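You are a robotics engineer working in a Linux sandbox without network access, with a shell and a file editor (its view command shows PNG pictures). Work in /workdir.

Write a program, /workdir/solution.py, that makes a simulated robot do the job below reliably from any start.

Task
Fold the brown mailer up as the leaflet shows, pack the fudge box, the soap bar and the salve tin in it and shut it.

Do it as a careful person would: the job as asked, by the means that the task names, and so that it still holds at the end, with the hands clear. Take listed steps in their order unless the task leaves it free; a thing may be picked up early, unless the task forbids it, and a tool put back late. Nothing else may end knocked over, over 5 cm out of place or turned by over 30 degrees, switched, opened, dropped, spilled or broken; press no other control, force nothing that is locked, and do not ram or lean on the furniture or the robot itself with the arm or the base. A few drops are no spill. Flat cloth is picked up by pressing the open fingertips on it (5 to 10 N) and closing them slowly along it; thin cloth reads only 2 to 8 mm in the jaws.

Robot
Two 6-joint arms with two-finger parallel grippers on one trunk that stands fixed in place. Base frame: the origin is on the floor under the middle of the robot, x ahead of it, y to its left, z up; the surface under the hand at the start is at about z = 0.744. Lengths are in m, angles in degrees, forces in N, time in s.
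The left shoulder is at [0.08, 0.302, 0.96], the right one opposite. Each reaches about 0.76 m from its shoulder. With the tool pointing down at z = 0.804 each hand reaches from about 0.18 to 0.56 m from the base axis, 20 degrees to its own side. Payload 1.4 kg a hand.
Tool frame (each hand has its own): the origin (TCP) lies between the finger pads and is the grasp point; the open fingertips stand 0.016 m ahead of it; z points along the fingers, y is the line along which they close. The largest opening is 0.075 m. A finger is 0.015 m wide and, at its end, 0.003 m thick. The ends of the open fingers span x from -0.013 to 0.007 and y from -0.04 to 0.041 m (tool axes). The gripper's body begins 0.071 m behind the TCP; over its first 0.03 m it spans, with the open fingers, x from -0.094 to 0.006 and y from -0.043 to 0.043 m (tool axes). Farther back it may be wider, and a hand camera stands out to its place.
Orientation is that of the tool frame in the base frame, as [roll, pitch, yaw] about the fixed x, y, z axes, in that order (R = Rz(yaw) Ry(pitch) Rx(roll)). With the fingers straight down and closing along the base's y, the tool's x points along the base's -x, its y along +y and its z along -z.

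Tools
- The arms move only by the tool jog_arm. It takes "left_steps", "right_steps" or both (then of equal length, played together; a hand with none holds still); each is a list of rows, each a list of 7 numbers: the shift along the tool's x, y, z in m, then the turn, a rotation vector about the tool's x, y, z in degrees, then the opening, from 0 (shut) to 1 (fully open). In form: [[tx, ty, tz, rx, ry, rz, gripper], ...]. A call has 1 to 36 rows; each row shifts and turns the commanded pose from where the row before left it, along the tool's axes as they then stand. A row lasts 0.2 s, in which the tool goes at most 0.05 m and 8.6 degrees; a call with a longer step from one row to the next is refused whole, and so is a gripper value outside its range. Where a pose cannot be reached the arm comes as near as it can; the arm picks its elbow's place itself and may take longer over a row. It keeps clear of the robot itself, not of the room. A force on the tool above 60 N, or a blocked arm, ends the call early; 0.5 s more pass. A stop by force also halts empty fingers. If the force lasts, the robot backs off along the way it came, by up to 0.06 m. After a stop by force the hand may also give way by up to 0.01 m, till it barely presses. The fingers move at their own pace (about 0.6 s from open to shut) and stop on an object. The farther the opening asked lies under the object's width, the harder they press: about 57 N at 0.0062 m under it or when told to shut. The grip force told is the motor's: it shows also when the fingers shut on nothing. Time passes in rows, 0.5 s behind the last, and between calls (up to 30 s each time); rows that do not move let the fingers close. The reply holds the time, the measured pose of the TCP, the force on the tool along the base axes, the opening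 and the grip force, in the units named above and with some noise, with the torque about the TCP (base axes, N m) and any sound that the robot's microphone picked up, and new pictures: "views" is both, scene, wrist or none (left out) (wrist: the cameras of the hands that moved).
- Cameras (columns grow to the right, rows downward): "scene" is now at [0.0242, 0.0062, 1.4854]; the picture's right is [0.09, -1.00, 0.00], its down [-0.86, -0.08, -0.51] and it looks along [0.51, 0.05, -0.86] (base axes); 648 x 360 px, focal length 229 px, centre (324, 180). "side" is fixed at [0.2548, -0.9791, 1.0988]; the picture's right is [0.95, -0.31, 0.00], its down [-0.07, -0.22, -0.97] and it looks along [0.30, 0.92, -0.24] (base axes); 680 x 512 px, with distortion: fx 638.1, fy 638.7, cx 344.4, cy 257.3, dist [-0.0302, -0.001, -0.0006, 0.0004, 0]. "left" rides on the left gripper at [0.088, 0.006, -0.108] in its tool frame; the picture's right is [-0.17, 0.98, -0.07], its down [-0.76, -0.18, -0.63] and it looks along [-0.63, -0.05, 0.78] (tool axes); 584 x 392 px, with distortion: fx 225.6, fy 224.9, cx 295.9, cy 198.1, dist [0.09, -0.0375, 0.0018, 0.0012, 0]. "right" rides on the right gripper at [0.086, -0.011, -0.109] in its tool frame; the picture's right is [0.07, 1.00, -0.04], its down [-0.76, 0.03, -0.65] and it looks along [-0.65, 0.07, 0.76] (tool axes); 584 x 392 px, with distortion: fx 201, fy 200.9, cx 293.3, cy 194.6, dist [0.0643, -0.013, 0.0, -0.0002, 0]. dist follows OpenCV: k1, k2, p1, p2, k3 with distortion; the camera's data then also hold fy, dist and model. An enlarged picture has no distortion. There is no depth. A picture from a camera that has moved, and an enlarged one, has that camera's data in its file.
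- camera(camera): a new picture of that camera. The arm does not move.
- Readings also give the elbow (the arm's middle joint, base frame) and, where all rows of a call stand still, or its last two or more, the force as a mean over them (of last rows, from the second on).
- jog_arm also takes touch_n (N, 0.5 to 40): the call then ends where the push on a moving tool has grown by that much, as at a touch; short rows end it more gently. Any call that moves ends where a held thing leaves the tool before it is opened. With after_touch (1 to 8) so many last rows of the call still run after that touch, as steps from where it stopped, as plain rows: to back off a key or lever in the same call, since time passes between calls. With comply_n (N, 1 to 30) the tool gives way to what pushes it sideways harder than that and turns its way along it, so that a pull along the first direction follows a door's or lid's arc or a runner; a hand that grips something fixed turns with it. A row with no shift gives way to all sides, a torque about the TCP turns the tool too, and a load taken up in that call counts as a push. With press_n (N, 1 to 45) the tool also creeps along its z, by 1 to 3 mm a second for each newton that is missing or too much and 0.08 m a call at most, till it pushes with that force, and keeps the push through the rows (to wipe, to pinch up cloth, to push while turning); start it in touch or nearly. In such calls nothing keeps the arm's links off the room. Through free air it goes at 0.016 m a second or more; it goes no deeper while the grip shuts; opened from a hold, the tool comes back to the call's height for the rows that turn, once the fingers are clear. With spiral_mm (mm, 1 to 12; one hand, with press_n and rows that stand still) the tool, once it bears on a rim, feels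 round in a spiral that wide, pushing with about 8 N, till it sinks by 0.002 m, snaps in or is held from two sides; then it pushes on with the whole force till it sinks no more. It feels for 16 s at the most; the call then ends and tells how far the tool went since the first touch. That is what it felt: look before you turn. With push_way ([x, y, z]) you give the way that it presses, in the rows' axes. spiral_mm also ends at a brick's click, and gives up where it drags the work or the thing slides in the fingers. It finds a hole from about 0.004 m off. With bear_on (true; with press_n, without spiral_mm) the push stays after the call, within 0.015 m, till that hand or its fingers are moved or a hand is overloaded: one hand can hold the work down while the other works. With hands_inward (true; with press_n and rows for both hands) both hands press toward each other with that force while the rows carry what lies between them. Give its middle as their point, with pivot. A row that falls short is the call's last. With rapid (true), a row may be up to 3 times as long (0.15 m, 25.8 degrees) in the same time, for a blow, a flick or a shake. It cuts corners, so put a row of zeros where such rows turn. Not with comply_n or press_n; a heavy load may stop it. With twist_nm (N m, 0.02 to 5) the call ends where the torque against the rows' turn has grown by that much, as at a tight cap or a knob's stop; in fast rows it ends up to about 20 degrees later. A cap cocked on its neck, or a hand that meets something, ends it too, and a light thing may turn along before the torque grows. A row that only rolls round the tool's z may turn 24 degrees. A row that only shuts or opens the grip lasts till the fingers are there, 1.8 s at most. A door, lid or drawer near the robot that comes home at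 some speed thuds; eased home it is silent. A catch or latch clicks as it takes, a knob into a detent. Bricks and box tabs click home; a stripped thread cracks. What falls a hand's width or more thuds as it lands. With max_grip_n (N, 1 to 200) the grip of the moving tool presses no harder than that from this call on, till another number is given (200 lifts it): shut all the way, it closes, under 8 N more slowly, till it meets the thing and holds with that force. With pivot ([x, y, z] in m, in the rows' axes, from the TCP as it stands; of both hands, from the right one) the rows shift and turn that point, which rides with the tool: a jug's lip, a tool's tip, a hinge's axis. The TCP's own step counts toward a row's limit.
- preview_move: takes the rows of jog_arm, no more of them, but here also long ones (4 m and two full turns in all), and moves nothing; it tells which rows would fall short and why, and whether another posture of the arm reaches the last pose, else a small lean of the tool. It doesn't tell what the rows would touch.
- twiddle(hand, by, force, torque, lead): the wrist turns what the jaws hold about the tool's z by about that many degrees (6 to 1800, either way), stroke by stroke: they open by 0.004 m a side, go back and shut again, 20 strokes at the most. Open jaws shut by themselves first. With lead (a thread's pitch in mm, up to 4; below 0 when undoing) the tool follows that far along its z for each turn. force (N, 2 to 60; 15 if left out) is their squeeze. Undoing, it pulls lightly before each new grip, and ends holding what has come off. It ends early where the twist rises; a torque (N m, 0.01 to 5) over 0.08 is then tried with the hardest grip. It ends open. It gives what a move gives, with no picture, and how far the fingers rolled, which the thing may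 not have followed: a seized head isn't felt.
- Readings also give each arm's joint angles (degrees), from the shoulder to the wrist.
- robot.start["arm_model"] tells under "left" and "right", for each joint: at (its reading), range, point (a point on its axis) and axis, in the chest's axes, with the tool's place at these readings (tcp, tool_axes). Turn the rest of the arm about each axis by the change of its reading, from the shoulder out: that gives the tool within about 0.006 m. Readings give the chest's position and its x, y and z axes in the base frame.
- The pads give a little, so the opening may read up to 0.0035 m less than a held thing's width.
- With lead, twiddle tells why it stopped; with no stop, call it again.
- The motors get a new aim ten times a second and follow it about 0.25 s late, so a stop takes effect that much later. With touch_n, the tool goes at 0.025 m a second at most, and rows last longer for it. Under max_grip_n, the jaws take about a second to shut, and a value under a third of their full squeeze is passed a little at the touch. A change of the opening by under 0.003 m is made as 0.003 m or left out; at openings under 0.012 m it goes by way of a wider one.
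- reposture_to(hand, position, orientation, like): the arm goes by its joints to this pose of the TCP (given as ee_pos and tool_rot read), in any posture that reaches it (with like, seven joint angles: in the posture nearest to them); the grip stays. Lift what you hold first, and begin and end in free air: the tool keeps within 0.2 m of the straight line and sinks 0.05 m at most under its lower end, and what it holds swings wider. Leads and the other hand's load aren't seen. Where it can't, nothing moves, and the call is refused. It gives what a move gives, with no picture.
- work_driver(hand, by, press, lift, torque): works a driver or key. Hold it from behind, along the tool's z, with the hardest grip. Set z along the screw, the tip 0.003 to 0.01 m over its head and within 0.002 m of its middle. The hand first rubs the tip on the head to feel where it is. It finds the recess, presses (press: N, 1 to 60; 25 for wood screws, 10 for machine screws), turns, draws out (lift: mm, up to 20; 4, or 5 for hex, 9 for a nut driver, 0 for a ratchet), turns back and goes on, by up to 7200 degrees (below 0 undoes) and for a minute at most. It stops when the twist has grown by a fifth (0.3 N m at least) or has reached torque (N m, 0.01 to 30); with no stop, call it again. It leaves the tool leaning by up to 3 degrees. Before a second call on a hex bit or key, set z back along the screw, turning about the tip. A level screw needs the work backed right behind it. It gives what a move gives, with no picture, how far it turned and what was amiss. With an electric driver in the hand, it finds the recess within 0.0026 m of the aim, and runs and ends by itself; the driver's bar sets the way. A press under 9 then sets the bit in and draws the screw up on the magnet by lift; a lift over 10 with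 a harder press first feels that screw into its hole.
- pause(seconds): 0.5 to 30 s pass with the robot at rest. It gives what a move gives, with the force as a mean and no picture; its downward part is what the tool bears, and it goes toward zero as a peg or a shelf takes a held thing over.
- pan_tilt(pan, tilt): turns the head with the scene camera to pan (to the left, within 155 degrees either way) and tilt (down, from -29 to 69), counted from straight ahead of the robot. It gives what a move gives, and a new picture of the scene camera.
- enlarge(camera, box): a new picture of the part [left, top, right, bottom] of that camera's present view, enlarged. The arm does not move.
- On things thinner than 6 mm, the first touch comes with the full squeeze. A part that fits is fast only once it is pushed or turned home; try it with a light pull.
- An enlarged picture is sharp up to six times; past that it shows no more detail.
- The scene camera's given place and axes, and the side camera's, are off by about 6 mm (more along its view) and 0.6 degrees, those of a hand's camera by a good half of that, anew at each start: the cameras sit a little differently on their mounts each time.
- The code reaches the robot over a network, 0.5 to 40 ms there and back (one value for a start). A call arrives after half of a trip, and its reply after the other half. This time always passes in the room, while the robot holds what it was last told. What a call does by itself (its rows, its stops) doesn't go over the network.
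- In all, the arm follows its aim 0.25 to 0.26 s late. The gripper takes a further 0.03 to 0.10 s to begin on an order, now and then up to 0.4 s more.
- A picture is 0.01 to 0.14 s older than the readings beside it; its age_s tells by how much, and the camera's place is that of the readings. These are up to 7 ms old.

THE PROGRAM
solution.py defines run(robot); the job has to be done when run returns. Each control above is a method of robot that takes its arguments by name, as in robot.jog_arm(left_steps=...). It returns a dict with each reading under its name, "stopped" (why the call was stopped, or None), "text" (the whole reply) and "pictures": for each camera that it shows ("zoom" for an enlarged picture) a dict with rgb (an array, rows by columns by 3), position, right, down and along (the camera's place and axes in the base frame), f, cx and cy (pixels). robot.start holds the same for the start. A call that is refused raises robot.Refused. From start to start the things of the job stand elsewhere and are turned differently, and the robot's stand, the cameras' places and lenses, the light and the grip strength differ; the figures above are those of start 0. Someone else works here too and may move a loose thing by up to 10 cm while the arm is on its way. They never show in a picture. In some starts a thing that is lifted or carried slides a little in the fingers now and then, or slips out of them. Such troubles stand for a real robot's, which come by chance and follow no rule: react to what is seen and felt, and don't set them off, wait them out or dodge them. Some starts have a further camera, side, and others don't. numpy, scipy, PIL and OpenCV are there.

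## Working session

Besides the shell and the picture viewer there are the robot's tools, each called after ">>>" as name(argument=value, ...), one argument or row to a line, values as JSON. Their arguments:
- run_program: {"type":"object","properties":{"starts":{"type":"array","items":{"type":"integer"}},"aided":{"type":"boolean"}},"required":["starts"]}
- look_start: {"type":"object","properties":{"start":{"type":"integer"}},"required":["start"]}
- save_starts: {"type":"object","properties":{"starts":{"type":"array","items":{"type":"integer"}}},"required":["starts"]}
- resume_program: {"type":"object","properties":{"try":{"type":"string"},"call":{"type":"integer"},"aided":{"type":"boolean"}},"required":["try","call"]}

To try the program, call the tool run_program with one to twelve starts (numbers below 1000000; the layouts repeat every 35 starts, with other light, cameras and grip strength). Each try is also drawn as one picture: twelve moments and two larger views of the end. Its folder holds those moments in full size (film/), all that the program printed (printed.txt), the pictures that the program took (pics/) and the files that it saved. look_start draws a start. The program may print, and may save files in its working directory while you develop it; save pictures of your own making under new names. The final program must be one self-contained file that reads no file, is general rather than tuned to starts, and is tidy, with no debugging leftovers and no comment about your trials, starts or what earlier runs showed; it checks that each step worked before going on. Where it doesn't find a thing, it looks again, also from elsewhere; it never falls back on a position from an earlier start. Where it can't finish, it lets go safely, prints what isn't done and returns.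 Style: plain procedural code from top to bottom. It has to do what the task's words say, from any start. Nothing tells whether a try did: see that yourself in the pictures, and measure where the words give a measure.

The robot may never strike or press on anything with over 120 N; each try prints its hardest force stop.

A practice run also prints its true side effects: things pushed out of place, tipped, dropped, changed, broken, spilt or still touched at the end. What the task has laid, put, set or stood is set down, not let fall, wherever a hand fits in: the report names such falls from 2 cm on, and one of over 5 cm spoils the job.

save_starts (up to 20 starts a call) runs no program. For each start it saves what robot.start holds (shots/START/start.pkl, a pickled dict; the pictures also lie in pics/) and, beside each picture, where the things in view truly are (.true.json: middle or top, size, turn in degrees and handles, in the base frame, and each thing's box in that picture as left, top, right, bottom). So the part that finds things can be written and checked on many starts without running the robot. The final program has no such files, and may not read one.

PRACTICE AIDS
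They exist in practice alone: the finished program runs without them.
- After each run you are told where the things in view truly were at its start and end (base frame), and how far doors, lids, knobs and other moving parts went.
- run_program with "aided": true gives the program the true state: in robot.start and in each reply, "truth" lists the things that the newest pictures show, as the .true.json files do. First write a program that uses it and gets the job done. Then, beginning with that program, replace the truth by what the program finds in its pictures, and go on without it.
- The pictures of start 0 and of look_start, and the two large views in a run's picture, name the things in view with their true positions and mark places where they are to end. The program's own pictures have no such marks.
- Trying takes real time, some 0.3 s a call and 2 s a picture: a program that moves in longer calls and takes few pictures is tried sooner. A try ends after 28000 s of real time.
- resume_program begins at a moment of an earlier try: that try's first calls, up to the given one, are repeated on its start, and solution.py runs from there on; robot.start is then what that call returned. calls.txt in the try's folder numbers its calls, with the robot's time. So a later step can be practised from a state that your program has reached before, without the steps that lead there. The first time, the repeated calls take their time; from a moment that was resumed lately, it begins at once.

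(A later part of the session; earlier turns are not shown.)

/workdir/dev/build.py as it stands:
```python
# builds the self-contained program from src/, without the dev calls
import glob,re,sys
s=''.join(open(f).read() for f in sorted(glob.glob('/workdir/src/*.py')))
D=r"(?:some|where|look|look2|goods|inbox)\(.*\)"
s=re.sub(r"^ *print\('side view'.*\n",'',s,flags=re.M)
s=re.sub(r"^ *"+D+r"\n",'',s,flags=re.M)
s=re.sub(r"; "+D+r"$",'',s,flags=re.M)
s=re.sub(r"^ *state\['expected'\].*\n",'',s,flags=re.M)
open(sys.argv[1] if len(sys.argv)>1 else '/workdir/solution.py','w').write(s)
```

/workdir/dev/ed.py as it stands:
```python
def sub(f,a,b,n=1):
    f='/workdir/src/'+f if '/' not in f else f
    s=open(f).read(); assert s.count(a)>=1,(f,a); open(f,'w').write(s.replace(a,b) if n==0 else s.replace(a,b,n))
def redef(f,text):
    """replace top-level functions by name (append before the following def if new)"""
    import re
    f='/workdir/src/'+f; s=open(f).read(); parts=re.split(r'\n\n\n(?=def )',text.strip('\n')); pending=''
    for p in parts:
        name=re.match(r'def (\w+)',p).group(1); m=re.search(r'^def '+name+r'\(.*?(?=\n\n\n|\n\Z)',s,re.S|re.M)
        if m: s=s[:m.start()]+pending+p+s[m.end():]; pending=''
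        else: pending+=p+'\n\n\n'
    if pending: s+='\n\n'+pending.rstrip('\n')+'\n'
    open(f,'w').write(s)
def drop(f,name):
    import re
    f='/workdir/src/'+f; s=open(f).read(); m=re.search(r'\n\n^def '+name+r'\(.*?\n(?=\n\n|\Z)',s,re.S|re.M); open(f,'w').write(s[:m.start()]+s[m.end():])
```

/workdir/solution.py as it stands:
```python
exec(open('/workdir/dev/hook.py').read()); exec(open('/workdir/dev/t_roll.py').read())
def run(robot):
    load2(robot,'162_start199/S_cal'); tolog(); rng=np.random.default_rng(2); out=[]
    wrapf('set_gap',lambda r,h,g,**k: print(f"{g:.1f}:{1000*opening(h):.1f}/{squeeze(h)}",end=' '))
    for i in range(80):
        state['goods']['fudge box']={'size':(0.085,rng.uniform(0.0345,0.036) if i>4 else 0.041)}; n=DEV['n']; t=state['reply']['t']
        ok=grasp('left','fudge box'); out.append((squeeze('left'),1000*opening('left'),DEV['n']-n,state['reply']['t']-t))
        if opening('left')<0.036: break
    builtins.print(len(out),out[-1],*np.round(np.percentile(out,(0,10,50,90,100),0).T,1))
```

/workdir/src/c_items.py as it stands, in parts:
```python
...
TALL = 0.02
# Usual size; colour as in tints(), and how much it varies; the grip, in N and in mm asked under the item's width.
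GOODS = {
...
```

```bash
cd /workdir && cp best.py solution.py; python3 - <<'E'
exec(open('dev/ed.py').read())
sub('c_items.py',"the grip, in N and in mm asked under the item's width.","the grip in N, and whether a harder one spoils it.")
E
cat src/h_lid.py src/i_run.py; cat src/g_pack.py
```

```text
# ---------------------------------------------------------------- shutting

def fold_wing(hand, top=158):
    """One finger brings the wing round, the other backs the lid, and they squeeze the crease till it stays."""
    s, name, R = ACROSS[hand], hand + ' wing', from_side(hand, 0, 60, 0)

    def at(angle, load=1.0, clear=0):
        load = load * min(1, angle / 18)
        folds = {'lid': state['folds']['lid'] + 12 * load * max(0, cos(angle)), name: angle}
        poses = panel_poses(state['mailer'], {**state['folds'], **folds})
        point = carry(poses[name], mm(s * 126, 182, -clear))
        gap = 1000 * carry(inverse(poses['lid']), point)[2] + np.interp(angle, (0, 60, 100, 130), (0, 20, 14, 0))
        force = 3.1 * load * (poses[name][:3, 2] - way(0, 1, 0) * max(0, -cos(angle)))
        part = pad(R, way(0, -1, 0), max(gap, 0) + np.interp(angle, (10, 110), (8, 0)))
        return stop(tool_at(point, R, part), max(gap, 0), force, part)

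    outside = pose(way(s * 0.045, 0, 0.015))
    travel({hand: outside @ at(0, 0, 25)['pose']}, gap=0)
    work(hand, [at(0, 0, 25)] + [at(a) for a in np.linspace(0, 60, 11)]); look(hand)
    work(hand, [at(a) for a in np.linspace(66, 108, 8)]); look(hand)
    work(hand, [at(a) for a in np.linspace(114, top, 8)], wait=4); look(hand)
    work(hand, [at(a, np.interp(a, (90, top), (0, 0.6))) for a in np.linspace(top - 10, 55, 9)]
         + [stop(outside @ at(55, 0)['pose'])])


def fold_wings():
    for hand in ('right', 'left'):
        name = hand + ' wing'
        for _ in range(3):
            if state['folds'][name] < 84:
                hold_front(OTHER[hand])
                fold_wing(hand)
                stand_by(hand)
                observe({name: 93})
                release(OTHER[hand])
        require(state['folds'][name] > 80, f'the {name} does not stay folded')


def hold_side(hand):
    """Fingertips hold the box down on the narrow top of a side wall: lightly at first, till they are felt to be on it."""
    s = ACROSS[hand]
    press_on(hand, tool_at(on(s * 94, 0, 68.5), leaning(-s * 33, 5, (0, -1))), 8, floor=45)
    where(hand, 'landed')
    require(np.linalg.norm(lag(hand)) < 0.009, 'the fingertips miss the top of the side wall')
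    move({hand: [dict(state[hand]['aim'], force=-28 * Z)]})


def tuck_stop(hand, lid, tuck, load=1.0, clear=0):
    """The stop at which shut fingers, on the tuck flap's edge or face, hold the lid and the flap at their angles."""
    s, folds = ACROSS[hand], {'lid': lid, 'tuck': tuck}
    poses = panel_poses(state['mailer'], {**state['folds'], **folds})
    R = leaning(0, np.interp(lid + tuck, (100, 170), (84, 50)), (s, 0))
    up = 20 if lid + tuck < 96 else 0
    part = pad(R, -Z, np.interp(lid + tuck, (110, 170), (4, 0)) + 0.3 * up) - mm(0, 0, up)
    point = carry(poses['tuck'], mm(0, 276.7 + up, 0)) + mm(0, 0, clear)
    levers = [np.cross(way(1, 0, 0), point - carry(poses[name], PANELS[name]['crease'])) for name in folds]
    moments = (0.2 * np.clip(lid / 18, 0, 1), 0.23 * np.clip((tuck - state['folds']['tuck']) / 18, 0, 1))
    force = load * np.linalg.lstsq(levers, moments, rcond=None)[0]
    return stop(tool_at(point, R, part), 0, force, part)


def bend_tuck(hand):
    """Level fingers press on the edge of the upright tuck flap, which bends it and leaves the lid standing."""
    lid, tuck = state['folds']['lid'], state['folds']['tuck']
    travel({hand: tuck_stop(hand, lid, tuck, 0, 35)['pose']}, floor=150, gap=0)
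    work(hand, [tuck_stop(hand, lid, tuck, 0, c) for c in (15, 7, 2)]
         + [tuck_stop(hand, np.interp(a, (60, 110), (lid, 8)), a, 0.8) for a in np.arange(tuck, 113, 4)], wait=2)
    look2(hand)
    work(hand, [tuck_stop(hand, a / 20, a, (a - 50) / 120) for a in range(100, 49, -10)] + [tuck_stop(hand, 0, 50, 0, 35)])


def cage_stop(hand, lid, tuck, wider=0.0):
    """The stop at which one fingertip on the tuck flap and one behind the lid hold both at their angles."""
    s, folds = ACROSS[hand], {'lid': lid, 'tuck': tuck}
    poses = panel_poses(state['mailer'], {**state['folds'], **folds})
    R = leaning(-s * 40, np.clip(lid + tuck / 2 - 88, 0, 30), (s, 0))
    point = carry(poses['tuck'], mm(-s * 40, 274, 0))
    gap = 1000 * carry(inverse(poses['lid']), point)[2] / abs(R[:, 1] @ poses['lid'][:3, 2]) + wider
    on_tuck = 3.8 * min(1, (tuck - state['folds']['tuck']) / 45)
    on_lid = max(0, np.interp(lid, (50, 66), (2.1, 3.3)) * min(1, (lid - state['folds']['lid']) / 20) - on_tuck * (0.42 + 1.35 * cos(tuck)))
    part = pad(R, way(0, -1, 0), gap) + mm(6, 0, 0)
    force = on_tuck * poses['tuck'][:3, 2] + on_lid * poses['lid'][:3, 2]
    return stop(tool_at(point, R, part), gap, force, part)


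def tuck_in(hand):
    """One hand brings the lid down with its flap bent in behind the front wall, and presses it home."""
    lid, tuck = state['folds']['lid'], state['folds']['tuck']
    first = cage_stop(hand, lid, tuck, 14)
    travel({hand: raised(first['pose'], 35)}, floor=150, gap=first['gap'])
    work(hand, [dict(first, pose=raised(first['pose'], 8))]
         + [cage_stop(hand, lid + u * (50 - lid), tuck + 8, 14 - 10 * u) for u in np.linspace(0, 1, 12)], wait=0.4)
    steer(hand, [cage_stop(hand, 50, a) for a in (*np.linspace(tuck + 12, 117, 12), *[117] * 3)]
          + [cage_stop(hand, a, 115) for a in range(52, 69, 2)], 3)
    look2(hand)
    last = state[hand]['aim']
    R = last['pose'][:3, :3]
    spot = carry(inverse(panel_poses(state['mailer'], {**state['folds'], 'lid': 68})['lid']) @ last['pose'],
                 pad(R, way(0, 1, 0), last['gap']) + mm(6, 0, 0))

    def pressing(angle, gap, newtons):
        P = panel_poses(state['mailer'], {**state['folds'], 'lid': angle})['lid']
        R = leaning(-ACROSS[hand] * 40, np.interp(angle, (68, 88), (30, 0)), (ACROSS[hand], 0))
        part = pad(R, way(0, 1, 0), gap) + mm(6, 0, 0)
        return stop(tool_at(carry(P, spot), R, part), gap, newtons * P[:3, 2], part)

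    work(hand, [pressing(68, g, 3) for g in (48, 54, 60)])
    work(hand, [pressing(a, 60, 3) for a in range(70, 91, 2)])
    let_go(OTHER[hand])
    move({hand: [pressing(90, 60, f) for f in (6, 9, 12)]}, wait=5)
    look2(hand)
    move({hand: [pressing(90, 60, 2), pressing(85, 60, 0), pressing(60, 60, 0)]}, wait=2)
    let_go(hand)


def press_lid(hand):
    """Shut fingertips press a lid home whose tuck flap is already inside."""
    def at(angle):
        return tool_at(carry(panel_poses(state['mailer'], {**state['folds'], 'lid': angle})['lid'], mm(0, 215, 0)),
                       leaning(-ACROSS[hand] * 20, 0, (0, -1)))

    press_on(hand, at(state['folds']['lid']), 4, floor=45)
    move({hand: [stop(at(90), force=-4 * Z), stop(at(90), force=-12 * Z)]}, speed=0.03, wait=5)
    let_go(hand)


def see_lid(hand):
    """See how far the lid is shut. From above that can't be told, so a hand's camera looks from the side."""
    travel({hand: tool_at(on(ACROSS[hand] * 120, -45, 220), from_side(hand, 22, 30, 0))}, gap=75)
    move({hand: [state[hand]['aim']]}, wait=0.2)
    (picture, camera), shut = hand_camera(hand), {'lid': 90, 'tuck': 88}
    state['folds'].update(lid=20, tuck=60)
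    state['folds'] = fit_mailer(picture, camera, shut, {'x', 'y', 'yaw', *JOINTS} - set(shut))[1]
    seam = [[on(ACROSS[hand] * x, y, 68) for x in range(30, 94)] for y in range(-45, -25)]
    light = np.median(colours_at(picture, pixels(picture, camera, seam))[..., 0], 0)
    gape = (light < 0.6 * np.percentile(light, 75)).sum()    # mm of dark wedge along a lid that stands ajar
    state['folds']['lid'] = min(state['folds']['lid'], 91 - 0.55 * gape)
    print('side view',F('lid'),F('tuck')); pickle.dump((hand_camera(hand),{k:v for k,v in state.items() if k not in('robot','inside','room','scene')}),open(f"H_{DEV['n']}.pkl",'wb')); some('lid','tuck')
    park()


def shut_lid():
    for attempt in range(4):
        if state['folds']['lid'] > 20:
            see_lid('right')
        if state['folds']['lid'] > 86:
            return
        require(attempt < 3, 'the lid does not stay shut')
        if state['folds']['lid'] > 62:
            press_lid('right')
        else:
            hold_side('left')
            for _ in range(3):
                if state['folds']['tuck'] < 52 and state['folds']['lid'] < 20:
                    bend_tuck('right')
                    stand_by('right')
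                    observe({'tuck': 65})
            require(state['folds']['tuck'] > 45, 'the tuck flap does not stay bent')
            state['folds']['tuck'] = min(state['folds']['tuck'], 75)    # free, a crease springs back at least so far
            tuck_in('right')
        observe({'lid': 90, 'tuck': 88})


# ---------------------------------------------------------------- the job

def get_ready():
    park()
    survey()
    for hand in HANDS:
        calibrate(hand)
    chart_table()


def retreat():
    """After trouble, the hands stop pressing, put back what they carry, let go and leave the work."""
    for hand in HANDS:
        settle(hand)
    if state['carrying']:
        hand, grip = state['carrying']
        T = state[hand]['aim']['pose'].copy()
        T[2, 3] = state['table'] + 0.1
        if move({hand: [stop(T), stop(aside(hand, T))]}) and fly(hand, raised(grip, 40)):
            set_down(hand, grip)
        state['carrying'] = None
    for hand in HANDS:
        set_gap(hand, max(26, 1000 * opening(hand)), max_grip_n=200)
        if np.linalg.norm(carry(tool_pose(hand), TIP) - on(0, 30, 60)) < 0.27:
            let_go(hand)
    park()


STEPS = (
    (get_ready, 'finding the flat mailer'),
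    (clear_table, 'making room for it'),
    (lay_square, 'laying it square'),
    (fold_front_wall, 'raising the front wall'),
    (fold_back_wall, 'raising the back wall'),
    (fold_ears, 'folding the ears in'),
    (fold_sides, 'rolling the side walls over them'),
    (pack_goods, 'packing the goods'),
    (fold_wings, "folding the lid's wings"),
    (shut_lid, 'shutting the lid'),
)


def run(robot):
    take_over(robot)
    done, setbacks = 0, 0
    while done < len(STEPS) and setbacks < 3:
        try:
            if setbacks and done > 2:
                observe(dict(state['folds']))
            STEPS[done][0]()
            done, setbacks = done + 1, 0
        except Exception as trouble:
            print(f'Trouble in {STEPS[done][1]}: {trouble}')
            setbacks += 1
            try:
                retreat()
            except Exception as trouble:
                print(f'Trouble in drawing back: {trouble}')
    if done < len(STEPS):
        print('Not done: ' + ', '.join(words for _, words in STEPS[done:]) + '.')


# ---------------------------------------------------------------- packing

SIDE_IN_BOX = {'fudge box': -1, 'soap bar': 1, 'salve tin': 0}


def look_inside():
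    """See which of the goods are in the box, and between which corners, in mm, each of them lies."""
    observe({})
    picture, camera = close_up(on(0, 0, 30), 0.11)
    x, y = np.meshgrid(np.arange(-92, 93), np.arange(-58, 59))
    points = carry(state['mailer'], np.stack([x, y, 0 * x + 23], -1) / 1000)
    rgb = cv2.blur(colours_at(picture, pixels(picture, camera, points)), (3, 3))
    card = np.median(colours_at(picture, pixels(picture, camera, [[on(a, 57, 52) for a in range(-70, 71)]]))[0], 0)
    hue, green, light = np.moveaxis(tints(rgb, card) - tints(card, card), 2, 0)
    state['packed'], free = {}, light > -0.9
    for name, mask in (('soap bar', (green > 0.15) & (hue < 0.2)), ('salve tin', (hue > 0.33) & (light > 0)),
                       ('fudge box', (hue < -0.11) & (light > -0.3))):
        mask = cv2.morphologyEx(cv2.morphologyEx(np.uint8(mask & free), cv2.MORPH_CLOSE, disc(4)), cv2.MORPH_OPEN, disc(4)) > 0
        if mask.sum() > 400:
            state['packed'][name], free = np.percentile(np.c_[x[mask], y[mask]], (0.1, 99.9), 0), free & ~mask


def berth(name):
    """Where an item lies in the box, in mm from the middle: the tin between the others, and all clear of the wings."""
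    fudge, soap, tin = (1000 * state['goods'][kind]['size'][1] for kind in GOODS)
    half, packed = min(79.5, (fudge + soap + tin + 22) / 2), state['packed']
    if name == 'salve tin':
        return np.clip((packed['fudge box'][1, 0] + packed['soap bar'][0, 0]) / 2, -20, 20) if len(packed) == 2 else 0
    return fudge / 2 - half if name == 'fudge box' else half - soap / 2


def inside_box(name, inward=0, up=0):
    """The tool pose that brings an item to the box's floor. The hand leans off the near wall, so one edge lands first."""
    s = SIDE_IN_BOX[name]
    x = berth(name) - s * inward
    level = grip_pose(state['mailer'] @ pose(mm(x, 1, 3) + TALL * Z, turn(Z, 90)), PACKING_PITCH[0])
    return raised(about(on(x - 500 * s * state['goods'][name]['size'][1], 0, 3), way(0, -1, 0), 16 * s) @ level, up)


def put_in(name):
    """Bring an item into the box, unless it isn't gripped or slips out on the way."""
    taken = pick_up(name, PACKING_PITCH)
    if taken is None:
        return
    hand = taken[0]
    if fly(hand, aside(hand, inside_box(name, 14, 35))):
        observe({})
        over = pose(way(0, -0.02, 0)) @ inside_box(name, 14, 78)
        way_down = [inside_box(name, *at) for at in ((14, 76), (14, 72), (14, 68), (12, 50), (8, 34), (3, 28))]
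        if move({hand: [stop(T) for T in [aside(hand, over), over] + way_down]}, wait=0.4):
            look(hand)
            aim = pose(0.7 * lag(hand) * (1, 1, 0))
            set_down(hand, aim @ inside_box(name), 12, 5 + 3 * abs(SIDE_IN_BOX[name]))
            where(hand)
            move({hand: [stop(aim @ T) for T in way_down[:1:-1] + [over]]})
            stand_by(hand)
            return
    open_and_rise(hand, 50)
    stand_by(hand)


def outer_edge(hand):
    """How far the goods reach toward the wall on a hand's side, in mm."""
    return max((ACROSS[hand] * corners[:, 0]).max() for corners in state['packed'].values())


def draw_in(hand):
    """Shut fingertips go down by the wall on the hand's side, and draw the goods clear of where the wing comes down."""
    s = ACROSS[hand]
    R = turn(way(0, -s, 0), 19) @ leaning(0, PACKING_PITCH[0], (0, -1))

    def at(x, z, newtons=0.0, y=7):
        return stop(tool_at(on(s * x, y, z), R), force=-newtons * Z)

    def reached():
        return 1000 * s * carry(inverse(state['mailer']), felt(hand))[0]

    way_in = [at(70, 85, y=-13), at(70, 85), at(72, 65)]
    travel({hand: way_in[0]['pose']}, gap=0)
    move({hand: way_in + [at(83, 44), at(87, 34), at(87, 26), at(87, 23, 1), at(87, 23, 2)]}, speed=0.1, wait=0.4)
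    goal = min(79, reached() + 76 - outer_edge(hand))
    where(hand)
    for x in range(81, 53, -3):
        move({hand: [at(x, 23, 2)]}, speed=0.03)
        where(hand)
        if reached() < goal:
            break
    move({hand: [at(goal, 23, 2), at(goal, 23), at(goal, 40)] + way_in[::-1]}, speed=0.1)
    stand_by(hand)


def pack_goods():
    look_inside()
    for name in GOODS:
        for _ in range(7):
            if name in state['packed']:
                break
            if astray(box_place()) > 2:
                hold_front('right')
                release('right')
            find_item(name)
            if choose_grip(name, state['goods'][name]['pose'], PACKING_PITCH) is None:
                put_aside(name)
            else:
                put_in(name)
                look_inside(); inbox()
        require(name in state['packed'], f'the {name} cannot be packed')
    for hand in HANDS * 3:
        if outer_edge(hand) > 79:
            draw_in(hand)
            look_inside(); inbox()
```

```bash
cd /workdir && python3 - <<'E'
exec(open('dev/ed.py').read())
sub('h_lid.py',"on(s * 94, 0, 68.5)","on(s * 93, 0, 68.5)")
E
grep -n "68.5" src/h_lid.py; sed -n 7p src/c_items.py; python3 dev/build.py hist/185.py; wc -l hist/185.py; cat dev/sol_flow.py; cp dev/sol_flow.py solution.py
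```

```text
44:    press_on(hand, tool_at(on(s * 93, 0, 68.5), leaning(-s * 33, 5, (0, -1))), 8, floor=45)
# Usual size; colour as in tints(), and how much it varies; the grip in N, and whether a harder one spoils it.
2006 hist/185.py
exec(open('/workdir/dev/hook.py').read()); exec(open('/workdir/dev/t_roll.py').read())
def run(robot): flow(robot)
```

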